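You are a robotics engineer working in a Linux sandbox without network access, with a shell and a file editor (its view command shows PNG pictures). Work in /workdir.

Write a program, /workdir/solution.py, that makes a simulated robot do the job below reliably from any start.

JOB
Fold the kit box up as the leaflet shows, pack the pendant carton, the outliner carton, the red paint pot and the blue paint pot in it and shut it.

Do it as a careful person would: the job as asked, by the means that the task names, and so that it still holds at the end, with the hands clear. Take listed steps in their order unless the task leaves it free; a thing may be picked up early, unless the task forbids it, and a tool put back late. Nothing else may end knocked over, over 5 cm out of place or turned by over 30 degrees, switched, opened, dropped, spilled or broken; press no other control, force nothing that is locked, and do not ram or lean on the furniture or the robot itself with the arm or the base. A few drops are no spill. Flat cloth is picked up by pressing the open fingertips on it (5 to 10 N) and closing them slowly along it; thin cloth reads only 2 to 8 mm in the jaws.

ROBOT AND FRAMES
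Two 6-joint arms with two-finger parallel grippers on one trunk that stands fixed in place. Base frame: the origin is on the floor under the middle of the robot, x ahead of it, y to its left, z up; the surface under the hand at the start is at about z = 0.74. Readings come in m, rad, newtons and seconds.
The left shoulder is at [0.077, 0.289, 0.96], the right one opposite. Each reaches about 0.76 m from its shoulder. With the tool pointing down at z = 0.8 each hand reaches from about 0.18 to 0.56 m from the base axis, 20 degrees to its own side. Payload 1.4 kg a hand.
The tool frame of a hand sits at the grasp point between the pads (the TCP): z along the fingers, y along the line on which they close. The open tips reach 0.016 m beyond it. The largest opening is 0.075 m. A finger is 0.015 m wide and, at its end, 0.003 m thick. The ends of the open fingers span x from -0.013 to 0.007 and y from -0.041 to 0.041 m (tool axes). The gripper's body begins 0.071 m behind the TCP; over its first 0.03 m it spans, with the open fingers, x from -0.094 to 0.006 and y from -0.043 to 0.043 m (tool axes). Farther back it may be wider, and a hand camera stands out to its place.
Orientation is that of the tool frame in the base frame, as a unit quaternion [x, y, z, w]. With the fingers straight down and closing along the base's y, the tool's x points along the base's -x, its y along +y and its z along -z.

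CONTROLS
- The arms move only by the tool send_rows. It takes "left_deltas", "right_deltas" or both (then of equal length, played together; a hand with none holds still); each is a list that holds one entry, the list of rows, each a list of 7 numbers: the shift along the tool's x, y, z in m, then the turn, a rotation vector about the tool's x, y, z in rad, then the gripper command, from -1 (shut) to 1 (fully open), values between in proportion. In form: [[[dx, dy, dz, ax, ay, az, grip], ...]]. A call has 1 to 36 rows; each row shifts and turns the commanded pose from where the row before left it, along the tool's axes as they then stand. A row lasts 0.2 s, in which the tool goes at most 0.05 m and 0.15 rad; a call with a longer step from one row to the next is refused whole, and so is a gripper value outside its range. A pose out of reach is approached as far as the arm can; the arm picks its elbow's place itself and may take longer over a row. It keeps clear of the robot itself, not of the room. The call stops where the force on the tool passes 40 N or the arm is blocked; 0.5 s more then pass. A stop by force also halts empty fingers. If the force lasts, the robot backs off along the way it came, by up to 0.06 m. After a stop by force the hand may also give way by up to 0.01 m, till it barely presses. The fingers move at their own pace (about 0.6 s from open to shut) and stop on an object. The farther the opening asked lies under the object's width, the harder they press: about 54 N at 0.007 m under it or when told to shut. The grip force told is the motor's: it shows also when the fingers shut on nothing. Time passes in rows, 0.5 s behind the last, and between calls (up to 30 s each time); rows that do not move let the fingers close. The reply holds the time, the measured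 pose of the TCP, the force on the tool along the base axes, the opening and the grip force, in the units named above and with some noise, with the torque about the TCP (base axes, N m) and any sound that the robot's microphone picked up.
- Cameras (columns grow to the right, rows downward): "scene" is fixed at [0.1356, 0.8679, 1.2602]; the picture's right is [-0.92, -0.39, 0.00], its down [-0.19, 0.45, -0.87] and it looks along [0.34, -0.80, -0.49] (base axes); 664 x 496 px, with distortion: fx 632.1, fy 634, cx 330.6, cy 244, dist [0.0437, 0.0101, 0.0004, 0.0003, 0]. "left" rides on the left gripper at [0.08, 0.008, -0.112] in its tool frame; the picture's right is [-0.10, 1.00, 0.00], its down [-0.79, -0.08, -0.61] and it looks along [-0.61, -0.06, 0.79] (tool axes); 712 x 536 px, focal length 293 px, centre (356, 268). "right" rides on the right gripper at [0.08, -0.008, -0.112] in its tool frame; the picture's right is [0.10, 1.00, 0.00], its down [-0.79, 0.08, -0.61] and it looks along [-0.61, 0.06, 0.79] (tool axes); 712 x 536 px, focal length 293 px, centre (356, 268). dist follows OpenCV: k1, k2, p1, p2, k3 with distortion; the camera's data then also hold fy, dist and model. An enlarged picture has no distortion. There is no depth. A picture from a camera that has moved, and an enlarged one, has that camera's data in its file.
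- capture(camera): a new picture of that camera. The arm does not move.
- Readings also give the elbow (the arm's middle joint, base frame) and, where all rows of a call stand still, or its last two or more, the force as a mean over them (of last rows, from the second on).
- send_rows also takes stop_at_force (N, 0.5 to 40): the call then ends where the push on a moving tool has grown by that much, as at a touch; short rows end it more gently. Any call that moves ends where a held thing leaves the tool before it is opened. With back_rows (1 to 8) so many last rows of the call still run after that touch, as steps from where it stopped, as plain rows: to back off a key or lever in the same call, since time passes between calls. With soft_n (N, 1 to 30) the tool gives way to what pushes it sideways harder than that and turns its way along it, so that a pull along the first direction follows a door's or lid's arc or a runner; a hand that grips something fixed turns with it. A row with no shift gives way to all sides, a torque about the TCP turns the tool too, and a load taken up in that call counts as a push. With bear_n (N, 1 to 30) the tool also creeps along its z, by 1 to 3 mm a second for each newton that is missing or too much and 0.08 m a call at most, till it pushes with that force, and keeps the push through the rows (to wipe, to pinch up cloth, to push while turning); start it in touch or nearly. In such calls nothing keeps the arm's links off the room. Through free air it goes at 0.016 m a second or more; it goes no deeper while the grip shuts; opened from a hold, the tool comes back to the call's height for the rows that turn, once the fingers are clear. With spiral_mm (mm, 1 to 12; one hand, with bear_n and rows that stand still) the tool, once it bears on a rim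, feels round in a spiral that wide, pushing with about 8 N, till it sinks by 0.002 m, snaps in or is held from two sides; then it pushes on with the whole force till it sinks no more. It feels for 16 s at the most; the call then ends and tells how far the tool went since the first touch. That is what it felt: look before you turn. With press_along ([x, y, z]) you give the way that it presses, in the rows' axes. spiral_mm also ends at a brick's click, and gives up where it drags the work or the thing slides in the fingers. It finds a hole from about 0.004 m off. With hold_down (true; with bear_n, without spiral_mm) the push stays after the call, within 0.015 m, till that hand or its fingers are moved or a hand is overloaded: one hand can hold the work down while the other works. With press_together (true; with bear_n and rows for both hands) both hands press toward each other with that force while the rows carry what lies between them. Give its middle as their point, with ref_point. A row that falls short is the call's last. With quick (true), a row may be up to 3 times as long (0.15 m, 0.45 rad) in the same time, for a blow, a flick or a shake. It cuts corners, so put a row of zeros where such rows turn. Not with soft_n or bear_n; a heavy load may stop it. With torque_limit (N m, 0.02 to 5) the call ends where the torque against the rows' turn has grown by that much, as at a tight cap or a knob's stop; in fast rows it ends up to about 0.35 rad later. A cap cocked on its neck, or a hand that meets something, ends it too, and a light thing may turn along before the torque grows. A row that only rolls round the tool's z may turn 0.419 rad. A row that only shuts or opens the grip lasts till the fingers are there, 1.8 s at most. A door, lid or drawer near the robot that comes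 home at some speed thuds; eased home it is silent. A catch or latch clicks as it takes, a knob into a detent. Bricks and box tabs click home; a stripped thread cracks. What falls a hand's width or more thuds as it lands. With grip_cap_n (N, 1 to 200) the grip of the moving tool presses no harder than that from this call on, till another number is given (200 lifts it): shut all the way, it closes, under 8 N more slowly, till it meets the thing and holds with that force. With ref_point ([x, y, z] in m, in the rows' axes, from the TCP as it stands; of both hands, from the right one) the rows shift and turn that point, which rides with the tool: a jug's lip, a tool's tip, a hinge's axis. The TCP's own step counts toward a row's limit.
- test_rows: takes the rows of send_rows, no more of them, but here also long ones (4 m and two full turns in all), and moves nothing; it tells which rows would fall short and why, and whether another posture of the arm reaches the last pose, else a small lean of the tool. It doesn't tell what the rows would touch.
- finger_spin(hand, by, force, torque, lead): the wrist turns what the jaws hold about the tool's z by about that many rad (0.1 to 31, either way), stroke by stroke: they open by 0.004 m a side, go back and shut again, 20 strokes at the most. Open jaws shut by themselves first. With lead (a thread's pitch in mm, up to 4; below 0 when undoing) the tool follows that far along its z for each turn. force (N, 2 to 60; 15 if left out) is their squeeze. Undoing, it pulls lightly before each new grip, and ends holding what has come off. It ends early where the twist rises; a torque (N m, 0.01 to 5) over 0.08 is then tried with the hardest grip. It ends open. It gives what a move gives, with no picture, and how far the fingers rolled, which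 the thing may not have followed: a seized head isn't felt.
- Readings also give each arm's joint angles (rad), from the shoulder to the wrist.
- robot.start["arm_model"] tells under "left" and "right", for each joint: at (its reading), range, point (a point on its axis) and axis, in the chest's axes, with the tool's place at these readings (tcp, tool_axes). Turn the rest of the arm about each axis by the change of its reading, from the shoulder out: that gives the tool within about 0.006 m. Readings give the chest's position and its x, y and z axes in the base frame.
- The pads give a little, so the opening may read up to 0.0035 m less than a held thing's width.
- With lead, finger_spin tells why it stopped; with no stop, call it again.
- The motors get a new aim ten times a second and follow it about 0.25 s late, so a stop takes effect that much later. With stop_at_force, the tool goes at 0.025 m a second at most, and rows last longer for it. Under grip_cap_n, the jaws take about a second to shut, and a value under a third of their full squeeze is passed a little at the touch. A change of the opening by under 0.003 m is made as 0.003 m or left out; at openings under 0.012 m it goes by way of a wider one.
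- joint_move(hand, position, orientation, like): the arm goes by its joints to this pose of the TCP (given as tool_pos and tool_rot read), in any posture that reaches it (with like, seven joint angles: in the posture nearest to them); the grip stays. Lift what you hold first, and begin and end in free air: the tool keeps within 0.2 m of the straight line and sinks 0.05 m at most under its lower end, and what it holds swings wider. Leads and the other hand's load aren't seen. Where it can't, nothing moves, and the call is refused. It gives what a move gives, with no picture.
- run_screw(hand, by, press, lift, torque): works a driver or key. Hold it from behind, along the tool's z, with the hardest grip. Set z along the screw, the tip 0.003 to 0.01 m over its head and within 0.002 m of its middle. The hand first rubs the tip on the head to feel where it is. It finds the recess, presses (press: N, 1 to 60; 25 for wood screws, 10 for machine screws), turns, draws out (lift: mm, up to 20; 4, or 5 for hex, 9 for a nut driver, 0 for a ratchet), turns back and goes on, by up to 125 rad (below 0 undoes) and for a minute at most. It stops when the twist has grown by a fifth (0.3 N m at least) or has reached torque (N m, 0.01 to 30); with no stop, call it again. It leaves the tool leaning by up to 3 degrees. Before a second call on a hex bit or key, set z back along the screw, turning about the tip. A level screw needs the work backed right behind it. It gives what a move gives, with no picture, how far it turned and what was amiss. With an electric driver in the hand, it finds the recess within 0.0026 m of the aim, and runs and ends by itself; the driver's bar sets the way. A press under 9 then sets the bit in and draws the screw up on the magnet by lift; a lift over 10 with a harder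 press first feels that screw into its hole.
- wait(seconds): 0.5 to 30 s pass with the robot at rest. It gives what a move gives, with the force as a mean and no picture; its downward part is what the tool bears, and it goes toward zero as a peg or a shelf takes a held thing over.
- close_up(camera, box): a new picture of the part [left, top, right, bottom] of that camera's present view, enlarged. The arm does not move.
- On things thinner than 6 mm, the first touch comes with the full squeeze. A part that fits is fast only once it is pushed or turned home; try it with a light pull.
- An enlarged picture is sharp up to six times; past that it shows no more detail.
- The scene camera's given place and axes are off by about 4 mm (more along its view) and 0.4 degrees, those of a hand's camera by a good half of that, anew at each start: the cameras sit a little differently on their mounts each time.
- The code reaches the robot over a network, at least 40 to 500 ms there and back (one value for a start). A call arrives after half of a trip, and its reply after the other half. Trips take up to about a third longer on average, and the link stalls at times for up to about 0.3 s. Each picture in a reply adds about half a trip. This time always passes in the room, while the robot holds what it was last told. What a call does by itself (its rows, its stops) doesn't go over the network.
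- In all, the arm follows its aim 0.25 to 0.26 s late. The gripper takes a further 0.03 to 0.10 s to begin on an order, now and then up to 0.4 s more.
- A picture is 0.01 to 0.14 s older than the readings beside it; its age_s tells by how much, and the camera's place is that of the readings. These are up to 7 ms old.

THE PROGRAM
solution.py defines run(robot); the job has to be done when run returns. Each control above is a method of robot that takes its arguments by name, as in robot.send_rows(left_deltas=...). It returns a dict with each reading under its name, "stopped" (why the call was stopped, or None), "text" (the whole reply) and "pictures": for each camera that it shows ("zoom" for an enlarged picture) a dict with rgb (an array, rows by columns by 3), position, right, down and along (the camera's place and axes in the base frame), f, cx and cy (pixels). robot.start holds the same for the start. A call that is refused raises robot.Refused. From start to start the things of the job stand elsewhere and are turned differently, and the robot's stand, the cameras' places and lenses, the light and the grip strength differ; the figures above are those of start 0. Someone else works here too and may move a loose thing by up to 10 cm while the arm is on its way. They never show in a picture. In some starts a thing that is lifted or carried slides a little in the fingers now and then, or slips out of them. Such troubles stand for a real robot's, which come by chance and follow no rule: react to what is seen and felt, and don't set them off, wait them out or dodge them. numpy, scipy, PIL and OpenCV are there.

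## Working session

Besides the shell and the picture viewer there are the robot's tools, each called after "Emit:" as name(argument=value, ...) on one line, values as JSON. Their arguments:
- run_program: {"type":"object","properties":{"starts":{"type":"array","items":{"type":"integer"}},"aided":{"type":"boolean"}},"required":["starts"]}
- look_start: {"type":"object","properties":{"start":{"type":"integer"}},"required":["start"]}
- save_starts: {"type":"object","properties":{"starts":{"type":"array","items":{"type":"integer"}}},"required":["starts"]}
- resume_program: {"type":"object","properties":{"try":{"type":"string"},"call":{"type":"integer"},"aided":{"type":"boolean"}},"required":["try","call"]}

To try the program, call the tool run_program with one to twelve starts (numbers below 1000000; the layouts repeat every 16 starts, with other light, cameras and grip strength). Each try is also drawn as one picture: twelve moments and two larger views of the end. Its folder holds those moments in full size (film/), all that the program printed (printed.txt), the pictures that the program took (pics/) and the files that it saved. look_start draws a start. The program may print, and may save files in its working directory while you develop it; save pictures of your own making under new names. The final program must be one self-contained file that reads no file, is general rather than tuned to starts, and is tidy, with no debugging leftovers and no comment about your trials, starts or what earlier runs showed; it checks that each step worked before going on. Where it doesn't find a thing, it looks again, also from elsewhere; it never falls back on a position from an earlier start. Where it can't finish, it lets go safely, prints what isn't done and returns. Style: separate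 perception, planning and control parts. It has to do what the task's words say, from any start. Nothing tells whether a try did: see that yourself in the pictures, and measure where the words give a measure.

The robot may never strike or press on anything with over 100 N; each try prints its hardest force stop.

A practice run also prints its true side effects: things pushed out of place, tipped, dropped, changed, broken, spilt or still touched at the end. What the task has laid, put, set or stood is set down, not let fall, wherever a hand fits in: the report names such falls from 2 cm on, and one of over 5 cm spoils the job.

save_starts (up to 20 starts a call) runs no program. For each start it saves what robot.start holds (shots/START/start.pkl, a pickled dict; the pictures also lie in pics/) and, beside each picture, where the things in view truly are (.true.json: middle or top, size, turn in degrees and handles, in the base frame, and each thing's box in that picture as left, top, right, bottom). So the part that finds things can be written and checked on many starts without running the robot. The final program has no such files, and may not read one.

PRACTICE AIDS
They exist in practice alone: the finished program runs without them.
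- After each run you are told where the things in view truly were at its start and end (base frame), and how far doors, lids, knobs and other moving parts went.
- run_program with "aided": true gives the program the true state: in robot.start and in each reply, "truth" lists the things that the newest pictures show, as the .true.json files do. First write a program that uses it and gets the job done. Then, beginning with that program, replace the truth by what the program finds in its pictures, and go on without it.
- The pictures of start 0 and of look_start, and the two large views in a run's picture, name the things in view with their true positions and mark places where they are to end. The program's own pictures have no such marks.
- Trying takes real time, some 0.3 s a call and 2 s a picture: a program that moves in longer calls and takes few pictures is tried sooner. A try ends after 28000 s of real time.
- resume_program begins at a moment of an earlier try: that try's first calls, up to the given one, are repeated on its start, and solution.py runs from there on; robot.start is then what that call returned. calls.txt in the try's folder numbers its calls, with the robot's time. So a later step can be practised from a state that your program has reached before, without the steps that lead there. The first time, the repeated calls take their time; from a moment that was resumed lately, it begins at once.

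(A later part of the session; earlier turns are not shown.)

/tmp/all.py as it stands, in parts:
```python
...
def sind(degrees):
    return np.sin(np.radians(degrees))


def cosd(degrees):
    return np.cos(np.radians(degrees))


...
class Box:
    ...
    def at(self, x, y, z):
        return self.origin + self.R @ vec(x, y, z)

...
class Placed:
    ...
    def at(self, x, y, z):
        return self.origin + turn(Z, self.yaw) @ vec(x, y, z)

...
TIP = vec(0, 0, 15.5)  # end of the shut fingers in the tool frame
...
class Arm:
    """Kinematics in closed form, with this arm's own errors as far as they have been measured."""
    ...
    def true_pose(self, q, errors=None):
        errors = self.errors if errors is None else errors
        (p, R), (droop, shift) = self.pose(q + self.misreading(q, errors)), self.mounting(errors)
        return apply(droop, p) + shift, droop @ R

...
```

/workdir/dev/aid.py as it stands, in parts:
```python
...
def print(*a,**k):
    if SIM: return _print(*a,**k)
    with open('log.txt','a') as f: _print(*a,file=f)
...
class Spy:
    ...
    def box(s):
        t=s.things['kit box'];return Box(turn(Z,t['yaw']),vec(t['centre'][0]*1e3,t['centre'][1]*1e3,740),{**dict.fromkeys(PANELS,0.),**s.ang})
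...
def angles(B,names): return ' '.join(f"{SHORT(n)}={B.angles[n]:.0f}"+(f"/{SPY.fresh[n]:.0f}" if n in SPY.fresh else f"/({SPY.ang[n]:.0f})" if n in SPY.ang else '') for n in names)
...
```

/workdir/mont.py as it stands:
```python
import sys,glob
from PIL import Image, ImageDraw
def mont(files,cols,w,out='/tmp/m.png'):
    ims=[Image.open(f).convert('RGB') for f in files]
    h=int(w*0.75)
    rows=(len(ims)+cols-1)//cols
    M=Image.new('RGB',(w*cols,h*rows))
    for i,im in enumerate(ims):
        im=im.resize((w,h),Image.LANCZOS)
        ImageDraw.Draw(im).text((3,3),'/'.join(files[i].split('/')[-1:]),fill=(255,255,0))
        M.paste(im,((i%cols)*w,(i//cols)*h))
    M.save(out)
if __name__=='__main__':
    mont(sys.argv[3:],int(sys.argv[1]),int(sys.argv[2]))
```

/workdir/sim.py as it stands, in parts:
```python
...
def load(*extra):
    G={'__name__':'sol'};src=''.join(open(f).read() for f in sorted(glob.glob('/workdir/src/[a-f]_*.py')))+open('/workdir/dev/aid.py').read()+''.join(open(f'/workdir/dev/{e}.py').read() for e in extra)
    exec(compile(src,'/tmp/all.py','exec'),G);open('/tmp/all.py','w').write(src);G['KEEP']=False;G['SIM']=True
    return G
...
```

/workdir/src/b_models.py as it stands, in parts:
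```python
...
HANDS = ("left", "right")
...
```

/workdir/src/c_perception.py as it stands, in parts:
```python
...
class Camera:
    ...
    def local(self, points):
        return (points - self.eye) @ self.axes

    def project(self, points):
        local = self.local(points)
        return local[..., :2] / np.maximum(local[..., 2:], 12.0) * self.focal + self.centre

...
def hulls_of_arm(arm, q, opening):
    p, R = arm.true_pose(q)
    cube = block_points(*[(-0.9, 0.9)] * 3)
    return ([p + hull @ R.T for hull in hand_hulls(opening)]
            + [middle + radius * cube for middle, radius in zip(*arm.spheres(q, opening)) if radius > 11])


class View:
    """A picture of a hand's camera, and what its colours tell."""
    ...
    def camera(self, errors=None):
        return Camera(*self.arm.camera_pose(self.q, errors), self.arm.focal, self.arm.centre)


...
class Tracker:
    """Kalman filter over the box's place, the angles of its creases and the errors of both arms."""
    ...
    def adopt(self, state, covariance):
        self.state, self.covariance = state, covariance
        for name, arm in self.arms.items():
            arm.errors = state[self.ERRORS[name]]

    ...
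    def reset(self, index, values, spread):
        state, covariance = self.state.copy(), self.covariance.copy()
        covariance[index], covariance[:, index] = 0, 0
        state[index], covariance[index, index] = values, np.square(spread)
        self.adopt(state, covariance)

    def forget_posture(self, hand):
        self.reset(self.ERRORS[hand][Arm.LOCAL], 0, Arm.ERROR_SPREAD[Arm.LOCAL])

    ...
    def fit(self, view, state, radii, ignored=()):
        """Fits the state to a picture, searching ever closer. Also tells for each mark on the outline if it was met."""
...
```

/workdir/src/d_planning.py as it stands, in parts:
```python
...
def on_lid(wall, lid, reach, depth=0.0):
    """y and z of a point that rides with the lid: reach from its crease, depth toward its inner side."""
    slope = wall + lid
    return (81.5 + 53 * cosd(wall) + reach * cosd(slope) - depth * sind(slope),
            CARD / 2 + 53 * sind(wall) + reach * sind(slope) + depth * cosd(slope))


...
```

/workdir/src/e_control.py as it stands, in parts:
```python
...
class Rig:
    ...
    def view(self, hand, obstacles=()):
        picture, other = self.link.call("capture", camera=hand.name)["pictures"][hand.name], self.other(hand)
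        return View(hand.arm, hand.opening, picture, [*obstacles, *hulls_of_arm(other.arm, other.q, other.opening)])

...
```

```bash
cd /workdir && grep -h -B2 -A3 "STOP.*40 N" runs/063*/log.txt | grep -E "lever|withdraw" | cut -c1-150; grep -h "ajar" runs/063*/log.txt | cut -c1-100 | paste - - | sed 's/  */ /g'
```

```text
  lever left [56  0] -1 -8 42 1.30
    withdraw     18/18 i17: 75/0/20 b67/8 60/9/23 54/7/25
    withdraw     25/24 i19: 74/0/20 b63/10
  lever right [ 56 -50] 1 0 30 0.91
    withdraw     16/19 i16: 74/0/21 b66/6 60/6/20 53/7/19
  lever left [-45 215] 1 0 30 0.93
    withdraw     0/0 i20: 75/0/17 0.5 0.8 0.8 1.0 1.5 1.4 1.9 r-3.0
  lever left [ 56 -50] -1 0 30 0.74
    withdraw     14/13 i16: 74/0/21
  lever left [-45 230] 1 0 36 1.20
    withdraw     0/0 i20: 75/0/16 0.3 0.8 0.3 0.9 0.8 1.1 1.9 r-2.8
    withdraw     23/24 i18: 74/0/17 b66/9 63/12/26 58/10/26
  lever left [-45 230] 1 0 30 1.00
    withdraw     -0/0 i20: 75/0/18 -0.7 -0.4 -0.5 -0.3 -0.4 0.9 r-2.0
  lever left [-45 230] -1 0 36 1.20
    withdraw     1/0 i20: 75/0/19 -0.1 0.6 0.3 0.5 0.6 1.1 1.7 r-2.6
  lever left [-45 245] 1 0 36 1.19
    withdraw     0/1 i20: 75/0/20 -0.5 0.1 0.1 0.2 0.6 0.8 r-2.2 b64/13 63/9/27
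 ajar [ 0 -2] [-1 3] back=90/90 lid=63/63 flap=66/64 edge [-89 97] 94	 ajar [-2 1] [-3 6] back=88/86 lid=71/73 flap=117/98 edge [-56 66] 97
 ajar [ 2 -3] [ 3 -1] back=89/90 lid=65/64 flap=60/60 edge [-91 97] 96	 ajar [-1 2] [1 2] back=86/86 lid=74/74 flap=116/100 edge [-54 65] 97
 ajar [ 4 -3] [6 0] back=89/90 lid=66/65 flap=63/65 edge [-90 93] 90	 ajar [ 3 -1] [5 2] back=86/86 lid=71/71 flap=115/112 edge [-55 71] 97
 ajar [ 3 -3] [1 1] back=90/90 lid=68/68 flap=64/62 edge [-93 83] 99	 ajar [ 2 -1] [0 3] back=87/86 lid=74/74 flap=112/101 edge [-58 63] 96
 ajar [ 1 -3] [2 2] back=90/90 lid=65/65 flap=67/64 edge [-90 91] 89	 ajar [1 0] [2 5] back=87/85 lid=71/72 flap=115/103 edge [-55 70] 94
 ajar [ 1 -5] [5 1] back=90/90 lid=61/61 flap=64/63 edge [-89 103] 85	 ajar [-1 -3] [3 3] back=87/87 lid=68/68 flap=119/113 edge [-53 76] 97
 ajar [ 3 -2] [0 2] back=88/90 lid=65/63 flap=54/54 edge [-92 104] 88	 ajar [1 5] [-1 4] back=86/86 lid=75/75 flap=117/92 edge [-54 62] 94
 ajar [ 1 -2] [ 1 -3] back=90/90 lid=65/65 flap=58/59 edge [-93 96] 92	 ajar [0 1] [0 1] back=87/88 lid=70/70 flap=115/110 edge [-56 71] 95
 ajar [ 1 -2] [2 0] back=89/90 lid=64/62 flap=62/62 edge [-89 99] 90	 ajar [-1 5] [1 2] back=85/86 lid=74/74 flap=117/95 edge [-53 65] 97
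 ajar [1 1] [1 3] back=91/90 lid=62/63 flap=62/60 edge [-91 100] 91	 ajar [0 3] [0 5] back=90/86 lid=68/71 flap=117/109 edge [-57 69] 90
 ajar [ 1 -1] [ 3 -1] back=91/90 lid=65/65 flap=62/59 edge [-93 91] 92	 ajar [-1 2] [0 1] back=88/86 lid=71/74 flap=114/105 edge [-58 65] 97
```

```bash
cd /workdir && ls t/ | tr '\n' ' '; sed -n 20,50p src/b_models.py; cat > t/ovl.py <<'E'
import sys;sys.path.insert(0,'/workdir/t')
from s1 import *
def shots(run):
    D=pickle.load(open(f'/workdir/runs/{run}/data.pkl','rb'));return D
def view_of_shot(D,sh,arms):
    pic=dict(sh['pic']);pic['rgb']=cv2.imdecode(pic['rgb'],1);h=sh['cam'];o=HANDS[h=='left']
    return View(arms[h],sh['ws'][h],pic,hulls_of_arm(arms[o],sh['q'][o],sh['ws'][o]))
def draw(view,T,state,extra=None):
    im=np.ascontiguousarray(view.rgb[...,::-1]) if hasattr(view,'rgb') else None
    return im
if __name__=='__main__':
    out=[]
    for run in sys.argv[1:]:
        D=shots(run);S=[s for s in D['shots'] if 'shutting' in s['step'] and 'scan' in s][:2]
        for i,s in enumerate(S):
            cv2.imwrite(f'/tmp/{run}_{i}.png',cv2.imdecode(s['pic']['rgb'],1)[...,::-1]);out.append(f'/tmp/{run}_{i}.png')
    print(*out)
E
python3 mont.py 2 700 $(python3 t/ovl.py 063_start23 063_start10)
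```

```text
a1.py a2.py a3.py b1.py b2.py b3.py c1.py c2.py c3.py c4.py e58.py ed.py fb.py fb2.py fr.py i1.py l1.py p1.py p10.py p11.py p12.py p2.py p3.py p4.py p5.py p6.py p7.py p8.py p9.py r1.py rp.py s1.py s2.py s3.py s4.py s5.py t1.py t2.py t3.py t4.py t5.py t6.py t7.py t8.py t9.py v1.py v2.py v3.py w1.py w2.py 

def make_panels():
    def whole(half):
        return half + mirrored(half)

    panels = {
        "base": Panel("", (0, 0), (1, 0), whole([(76.5, -81.5), (76.5, 81.5)])),
        "front": Panel("base", (0, -81.5), (-1, 0), whole([(77.5, -134.5), (77.5, -81.5)])),
        "top": Panel("front", (0, -134.5), (-1, 0), whole([(73.5, -141.3), (73.5, -134.5)])),
        "inner": Panel("top", (0, -141.3), (-1, 0),
                       whole([(24, -191), (25.5, -194), (58, -194), (59.5, -191), (70.5, -191), (73.5, -141.3)])),
        "back": Panel("base", (0, 81.5), (1, 0), whole([(76.5, 81.5), (76.5, 134.5)])),
        "lid": Panel("back", (0, 134.5), (1, 0), whole([(72.3, 134.5), (72.3, 288)])),
        "flap": Panel("lid", (0, 288), (1, 0), whole([(67, 288), (56, 331)])),
    }
    side = [(76.5, -78.2), (129.5, -78.2), (129.5, 78.2), (76.5, 78.2)]
    ear = [(79.7, 78.2), (127.7, 78.2), (127.7, 119), (118, 137), (79.7, 137)]
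    wing = [(72, 138.5), (81, 140), (90, 146), (99, 156), (108, 170), (117, 189), (117, 262), (72, 279)]
    for sign, mark, placed in ((1, "+", list), (-1, "-", mirrored)):
        panels["side" + mark] = Panel("base", (76.5 * sign, 0), (0, -sign), placed(side))
        panels["back ear" + mark] = Panel("side" + mark, (0, 78.2), (1, 0), placed(ear))
        panels["front ear" + mark] = Panel("side" + mark, (0, -78.2), (-1, 0),
                                           placed([(x, -y) for x, y in ear[::-1]]))
        panels["wing" + mark] = Panel("lid", (72 * sign, 0), (0, -sign), placed(wing))
    return panels


PANELS = make_panels()
CREASES = list(PANELS)[1:]
GRID = block_points(np.arange(-128, 130, 8), np.arange(-190, 332, 8), (0,))
```

View /tmp/m.png

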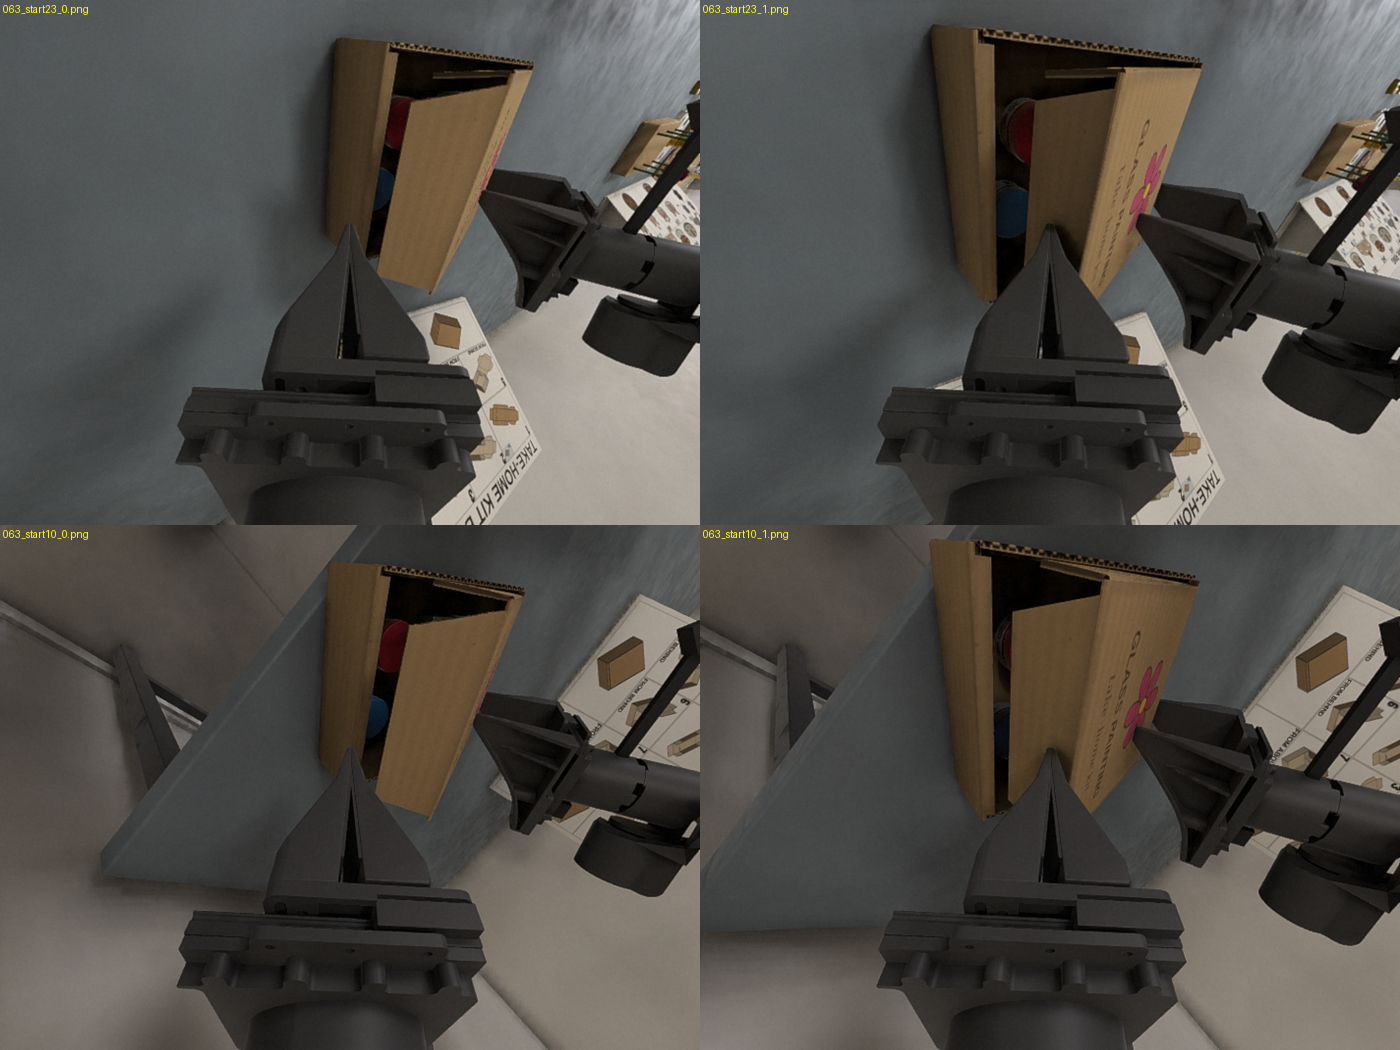

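```bash
cd /workdir && cat > t/ov2.py <<'E'
import sys;sys.path.insert(0,'/workdir/t')
from ovl import *
out=[]
for run in sys.argv[1:]:
    D=shots(run);arms={h:Arm(h,D['start']) for h in HANDS};T=Tracker(arms)
    s=[s for s in D['shots'] if 'shutting' in s['step'] and 'scan' in s][1]
    for hyp in (None,s['fresh']['flap']):
        T.adopt(*s['see'][0]['before']);v=view_of_shot(D,s,arms)
        if hyp: T.reset(T.angles(['flap']),hyp,.1)
        T.forget_posture(s['cam']);st,_,met=T.fit(v,T.state,T.RADII);B=T.box(st);print(run,hyp,[round(B.angles[n]) for n in('back','lid','flap')],met.mean(),len(met))
        cam=v.camera(st[T.ERRORS[s['cam']]]);im=np.ascontiguousarray(cv2.imdecode(s['pic']['rgb'],1)[...,::-1]);im=cv2.resize(im,None,fx=2,fy=2)
        w,l,f=(B.angles[n] for n in('back','lid','flap'))
        P=[B.at(x,*on_lid(w,l,153.5+r*cosd(f),r*sind(f))) for x,r in((67,0),(56,43),(-56,43),(-67,0))]
        cv2.polylines(im,[np.int32(cam.project(np.array(P))*2)],True,(0,255,0),1)
        print('  tip in box',B.local(arms[s['cam']].true_pose(v.q,st[T.ERRORS[s['cam']]])[0]+arms[s['cam']].true_pose(v.q,st[T.ERRORS[s['cam']]])[1]@TIP).round())
        cv2.imwrite(f'/tmp/o{len(out)}.png',im[0:640,400:1100]);out.append(f'/tmp/o{len(out)}.png')
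E
python3 t/ov2.py 063_start23 063_start10 && python3 mont.py 4 400 /tmp/o[0-3].png
```

```text
063_start23 None [87, 70, 115] 0.963302752293578 218
  tip in box [  2. -62.  92.]
063_start23 110.4 [87, 70, 110] 0.963302752293578 218
  tip in box [  2. -62.  92.]
063_start10 None [88, 71, 117] 0.9727272727272728 220
  tip in box [  5. -63.  97.]
063_start10 97.7 [88, 71, 98] 0.9727272727272728 220
  tip in box [  5. -63.  97.]
```

View /tmp/m.png

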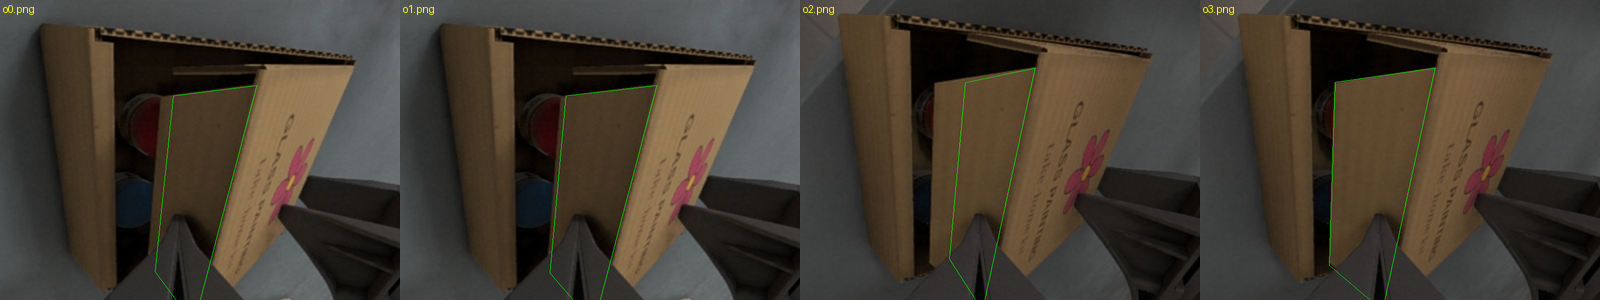

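```bash
cd /workdir && sed -n '1,/^class Tracker/p' src/c_perception.py
```

```text
# ======================================================================================
# Perception
# ======================================================================================

COARSE = 4  # pixels to one pixel of a coarse picture


def hand_hulls(opening):
    """Sets of points in the tool frame whose hulls cover what the camera sees of its own hand."""
    def section(side, height, back, thickness):
        return block_points((6, back), (side * opening / 2, side * (opening / 2 + thickness)), (TIP[2] - height,))

    sections = (0, -7, 3), (25, -28, 6), (48, -52, 15), (74, -88, 25)
    wide = opening / 2 + 24
    return ([np.vstack([section(side, *a), section(side, *b)]) for side in (1, -1) for a, b in zip(sections, sections[1:])]
            + [block_points((-94, 6), (-wide, wide), (-57, -70)), block_points((-94, 6), (-45, 45), (-70, -92)),
               block_points((-75, -8), (-34, 34), (-90, -150))])


@dataclass
class Camera:
    eye: np.ndarray
    axes: np.ndarray
    focal: float
    centre: np.ndarray

    def local(self, points):
        return (points - self.eye) @ self.axes

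    def project(self, points):
        local = self.local(points)
        return local[..., :2] / np.maximum(local[..., 2:], 12.0) * self.focal + self.centre

    def onto_level(self, pixels, z):
        rays = np.column_stack([(pixels - self.centre) / self.focal, np.ones(len(pixels))]) @ self.axes.T
        return self.eye + rays * (z - self.eye[2]) / np.minimum(rays[:, 2:], -1e-3)

    def canvas(self, shrink=1):
        return np.zeros((round(2 * self.centre[1] / shrink), round(2 * self.centre[0] / shrink)), np.uint8)

    def cover(self, hulls, shrink=1):
        """Mask of the pixels that the hulls of sets of points cover."""
        mask = self.canvas(shrink)
        for points in hulls:
            if self.local(points)[:, 2].max() > 20:
                cv2.fillConvexPoly(mask, cv2.convexHull(np.int32(self.project(points) / shrink)), 1)
        return mask


def look_up(image, pixels, outside=0.0):
    """The image's values at pixels (an array of rows of them)."""
    if not pixels.size:
        return np.zeros(pixels.shape[:-1] + image.shape[2:])
    return cv2.remap(image, np.float32(pixels), None, cv2.INTER_LINEAR, borderValue=(outside,) * 3)


def brownness(rgb):
    red, green, blue = np.moveaxis(rgb, -1, 0)
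    return np.minimum(red - blue, 1.9 * (green - blue)) / (red + blue + 12)


def free_pixels(camera, hulls):
    return np.float32(1 - cv2.dilate(camera.cover(hulls), np.ones((17, 17), np.uint8)))


def hulls_of_arm(arm, q, opening):
    p, R = arm.true_pose(q)
    cube = block_points(*[(-0.9, 0.9)] * 3)
    return ([p + hull @ R.T for hull in hand_hulls(opening)]
            + [middle + radius * cube for middle, radius in zip(*arm.spheres(q, opening)) if radius > 11])


class View:
    """A picture of a hand's camera, and what its colours tell."""

    def __init__(self, arm, opening, picture, obstacles=()):
        R = camera_axes(picture) @ arm.lens_turn.T
        self.arm, self.opening, self.q = arm, opening, arm.joints(np.array(picture["position"]) * 1e3 - R @ arm.lens, R)
        p, R = arm.true_pose(self.q)
        own = [p + hull @ R.T for hull in hand_hulls(opening)]
        beam = block_points(np.linspace(-100, BEAM_FRONT - 8, 4), np.linspace(-430, 430, 12), (775, BEAM_TOP))
        self.free = free_pixels(self.camera(), [*own, beam, *obstacles])
        body = picture["rgb"][-110:-10, 290:420].mean((0, 1))  # the hand's body has no colour
        self.rgb = cv2.GaussianBlur(np.float32(picture["rgb"] * (body.mean() / body)), (0, 0), 0.7)
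        self.light = np.log(self.rgb.min(-1) + 8)
        self.light -= np.median(self.light[self.free > 0])

    @cached_property
    def shows(self):
        """For some kinds of surface, an image that is 1 where they show and -1 elsewhere."""
        red, green, blue = np.moveaxis(self.rgb, -1, 0)
        brown = brownness(cv2.GaussianBlur(self.rgb, (0, 0), 1.5))
        kinds = {"card": (brown - 0.15) / 0.07,
                 "table": (np.maximum(-brown, brown - 0.11) - 0.04) / 0.04,
                 "red": ((red - np.maximum(green, blue)) / (red + 10) - 0.45) / 0.15,
                 "blue": ((blue - red) / (blue + 10) - 0.46) / 0.12,
                 "green": ((green - np.maximum(red, blue)) / (green + 30) - 0.18) / 0.2}
        return {kind: np.clip(image, -1, 1) * self.free for kind, image in kinds.items()} | {"light": self.light}

    @cached_property
    def flutes(self):
        red = self.rgb[..., 0]
        filled = cv2.morphologyEx(red, cv2.MORPH_CLOSE, np.ones((13, 13), np.uint8))
        return cv2.GaussianBlur(np.maximum((filled - red) / (filled + 10) - 0.12, 0), (0, 0), 1.2) * self.free

    @cached_property
    def near_flutes(self):
        return cv2.dilate(cv2.GaussianBlur(self.flutes, (0, 0), 1.5), np.ones((5, 5), np.uint8))

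    @cached_property
    def coarse_card(self):
        return cv2.resize(self.shows["card"], None, fx=1 / COARSE, fy=1 / COARSE, interpolation=cv2.INTER_AREA)

    def camera(self, errors=None):
        return Camera(*self.arm.camera_pose(self.q, errors), self.arm.focal, self.arm.centre)


# --- The box's edges as a camera sees them ---------------------------------------------

class Rims:
    """Points along the outlines of all panels, in the flat blank."""

    STEP = 4.0

    def __init__(self):
        rows = []
        for index, panel in enumerate(PANELS.values()):
            corners = np.array(panel.outline, float)
            for a, b in zip(corners, np.roll(corners, -1, 0)):
                count, along = max(int(np.linalg.norm(b - a) / self.STEP), 1), unit(b - a)
                rows += [(*a + (b - a) * k / count, along[1], -along[0], index, k > 0) for k in range(count)]
        rows = np.array(rows)
        self.points, self.outward, self.panel, self.straight = rows[:, :2], rows[:, 2:4], np.int32(rows[:, 4]), rows[:, 5] > 0
        beyond = self.points + self.outward
        cut = ~np.any([inside_polygon(panel.outline, beyond) for panel in PANELS.values()], 0)
        self.fluted = cut & self.straight & (np.abs(self.outward[:, 0]) > 0.8)  # these cuts show the dark flutes
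        self.starts = np.flatnonzero(np.diff(self.panel)) + 1
        self.low, self.high = (np.array([end(panel.outline, 0) for panel in PANELS.values()]) for end in (np.min, np.max))
        self.hangs_on = np.array([[name in family(crease) for crease in CREASES] for name in PANELS])[self.panel]

    def of(self, names):
        return self.hangs_on[:, [CREASES.index(name) for name in names]].any(1)


RIMS = Rims()


class Outline:
    """The rims of a box in a camera's picture."""

    def __init__(self, box, camera):
        self.box, self.camera = box, camera
        self.turns, self.shifts = (np.array(each) for each in zip(*box.frames().values()))
        R = self.turns[RIMS.panel]
        self.middle = apply(R[..., :2], RIMS.points) + self.shifts[RIMS.panel]
        self.outward, self.normal = apply(R[..., :2], RIMS.outward), R[..., 2]
        self.toward = unit(camera.eye - self.middle)
        self.facing = (self.toward * self.outward).sum(1)

    def mask(self, shrink):
        mask = self.camera.canvas(shrink)
        for face in (CARD / 2, -CARD / 2):
            pixels = np.clip(self.camera.project(self.middle + face * self.normal), -9e3, 9e3)
            for polygon in np.split(np.int32(((pixels + 0.5) / shrink - 0.5) * 16), RIMS.starts):
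                cv2.fillPoly(mask, [polygon], 1, shift=4)
        return mask

    def marks(self, points, chosen):
        """For chosen points: index, place, pixel, outward normal in the picture, pixels a mm along the rim."""
        index = np.flatnonzero(chosen & (self.camera.local(points)[:, 2] > 40))
        points, project = points[index], self.camera.project
        pixels = project(points)
        along = project(points + np.cross(self.normal[index], self.outward[index])) - pixels
        normals = unit(along[:, ::-1] * (1, -1) + 1e-9)
        normals *= np.sign(((pixels - project(self.middle[index] - 3 * self.outward[index])) * normals).sum(1))[:, None]
        return index, points, pixels, normals, along

    def borders(self):
        """Marks on the rims that border on the background."""
        side = -np.sign((self.toward * self.normal).sum(1) * self.facing)
        marks = self.marks(self.middle + CARD / 2 * side[:, None] * self.normal, RIMS.straight)
        beyond = (marks[2][:, None] + vec(4, 8)[:, None] * marks[3][:, None] - 0.5) / 2
        clear = look_up(np.float32(self.mask(2)), beyond, 1.0).max(1) < 0.5
        return [each[clear] for each in marks]

    def flutes(self):
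        """Marks on the fluted cuts that show."""
        marks = self.marks(self.middle, RIMS.fluted & (self.facing > 0.3))
        point = (marks[1][None] + 0.6 * self.outward[marks[0]] - self.shifts[:, None]) @ self.turns
        eye = (self.camera.eye - self.shifts)[:, None] @ self.turns
        crossed = point[..., 2] * eye[..., 2] < 0
        hit = (point + (eye - point) * (point[..., 2] / np.where(crossed, point[..., 2] - eye[..., 2], 1))[..., None])[..., :2]
        blocked = crossed & (hit > RIMS.low[:, None] - 1).all(-1) & (hit < RIMS.high[:, None] + 1).all(-1)
        blocked[RIMS.panel[marks[0]], np.arange(len(marks[0]))] = False
        return [each[~blocked.any(0)] for each in marks]


def sweep_across(image, pixels, normals, along, offsets):
    """The image's values across rims, each averaged over a flute's period along its rim."""
    across = pixels[:, None] + offsets[:, None] * normals[:, None]
    return np.mean([look_up(image, across + step * along[:, None]) for step in (-2.8, -0.9, 0.9, 2.8)], 0)


def strongest(strength, offsets, radius):
    """For each row, the offset of the peak and its height. Near peaks are preferred."""
    rows = np.arange(len(strength))[:, None]
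    peak = np.argmax(strength * np.exp(-0.5 * (offsets / radius) ** 2), 1)[:, None]
    near = np.clip(peak + np.arange(-3, 4), 0, len(offsets) - 1)
    weights = np.maximum(strength[rows, near] - 0.5 * strength[rows, peak], 0) + 1e-9
    return (offsets[near] * weights).sum(1) / weights.sum(1), strength[rows, peak][:, 0]


def find_borders(view, marks, radius):
    """How far along their normals the card ends; nan where it doesn't."""
    offsets = np.arange(-radius - 3, radius + 3.1, 0.5)
    brown = brownness(sweep_across(view.rgb, *marks[2:], offsets))
    free = sweep_across(view.free, *marks[2:], offsets) > 0.99
    fall = (brown[:, :-6] - brown[:, 6:]) * ((brown[:, :-6] > 0.14) & (brown[:, 6:] < 0.17) & free[:, :-6] & free[:, 6:])
    offset, strength = strongest(fall, offsets[3:-3], radius)
    return np.where(strength > 0.1, offset, np.nan)


def find_flutes(view, marks, radius):
    offsets = np.arange(-radius, radius + 0.1, 0.5)
    offset, strength = strongest(sweep_across(view.flutes, *marks[2:], offsets), offsets, radius)
    return np.where(strength > 0.05, offset, np.nan)


def in_sight(free, marks):
    seen = look_up(free, marks[2][:, None] + vec(-1, 1)[:, None] * marks[3][:, None]).min(1) > 0.99
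    return [each[seen] for each in marks]


def agreement(view, box, camera):
    """How well a box explains a picture, roughly in mm^2."""
    outline = Outline(box, camera)
    pixel = COARSE * np.linalg.norm(camera.eye - box.origin) / camera.focal
    marks = in_sight(view.free, outline.flutes())
    dark = look_up(view.near_flutes, marks[2][None])[0]
    return (outline.mask(COARSE) * view.coarse_card).sum() * pixel ** 2 + 30 * np.clip((dark - 0.04) / 0.04, -1, 1).sum()


def find_fingertips(view):
    """Pairs of a point of the tool and its pixel, for those open fingertips that stand out clearly."""
    camera, (p, R) = view.camera(), view.arm.true_pose(view.q)
    light, found = np.log(view.rgb.mean(-1) + 8), []
    shifts = np.stack(np.meshgrid(*[np.arange(-14, 14.1, 0.25)] * 2), -1)
    for side in (1, -1) if view.opening > 30 else ():
        def pixel(thickness, height, x=6.0):
            return camera.project(p + R @ (TIP + vec(x, side * (view.opening / 2 + thickness), -height)))

        def contrast(marks, outward):
            return np.mean([np.minimum(look_up(light, mark + shifts + outward) - look_up(light, mark + shifts - outward), 0.9)
                            for mark in marks], 0)

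        across = unit(pixel(1, 0) - pixel(0, 0))
        heights = (3, 5, 7, 9, 11)
        edges = np.array([contrast([pixel(0, 0, x) for x in (3, 1, -1, -3, -5)], -across),
                          contrast([pixel(3 + 0.12 * height, height) for height in heights], across),
                          contrast([pixel(thickness, 0) for thickness in (1, 1.5, 2)], vec(0, -1))])
        best = np.argmax(np.maximum(edges, 0).prod(0))
        if edges.reshape(3, -1)[:, best].min() > 0.15:
            found.append((TIP + vec(6, side * (view.opening / 2 + 1.5), 0), pixel(1.5, 0) + shifts.reshape(-1, 2)[best]))
    return found


class Tracker:
```

```bash
cd /workdir && wc -l src/*.py && cat mk.sh
```

```text
    93 src/a_geometry.py
   374 src/b_models.py
   522 src/c_perception.py
   777 src/d_planning.py
   751 src/e_control.py
   255 src/f_job.py
  2772 total
#!/bin/bash
# mk.sh 'python overrides' [run task] : build a dev solution.py; with run+task, embed that state for resume_program
cd /workdir; cat src/[a-f]_*.py dev/aid.py > solution.py
python3 - "$2" "$3" >> solution.py <<'E'
import sys,pickle,base64,glob
if sys.argv[1]:
    d=glob.glob(f'/workdir/runs/{sys.argv[1]}*')[0];D=pickle.load(open(d+'/data.pkl','rb'));k=[k for k in D['marks'] if sys.argv[2] in k][0];S={**D['marks'][k],'start':D['start']}
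    print("STATE=__import__('pickle').loads(__import__('base64').b64decode(%r))"%base64.b64encode(pickle.dumps(S)))
    print('resume',d.split('/')[-1],k,'call',S['n'],file=sys.stderr)
E
echo "$1" >> solution.py; python3 -c "import ast;ast.parse(open('solution.py').read())"
```

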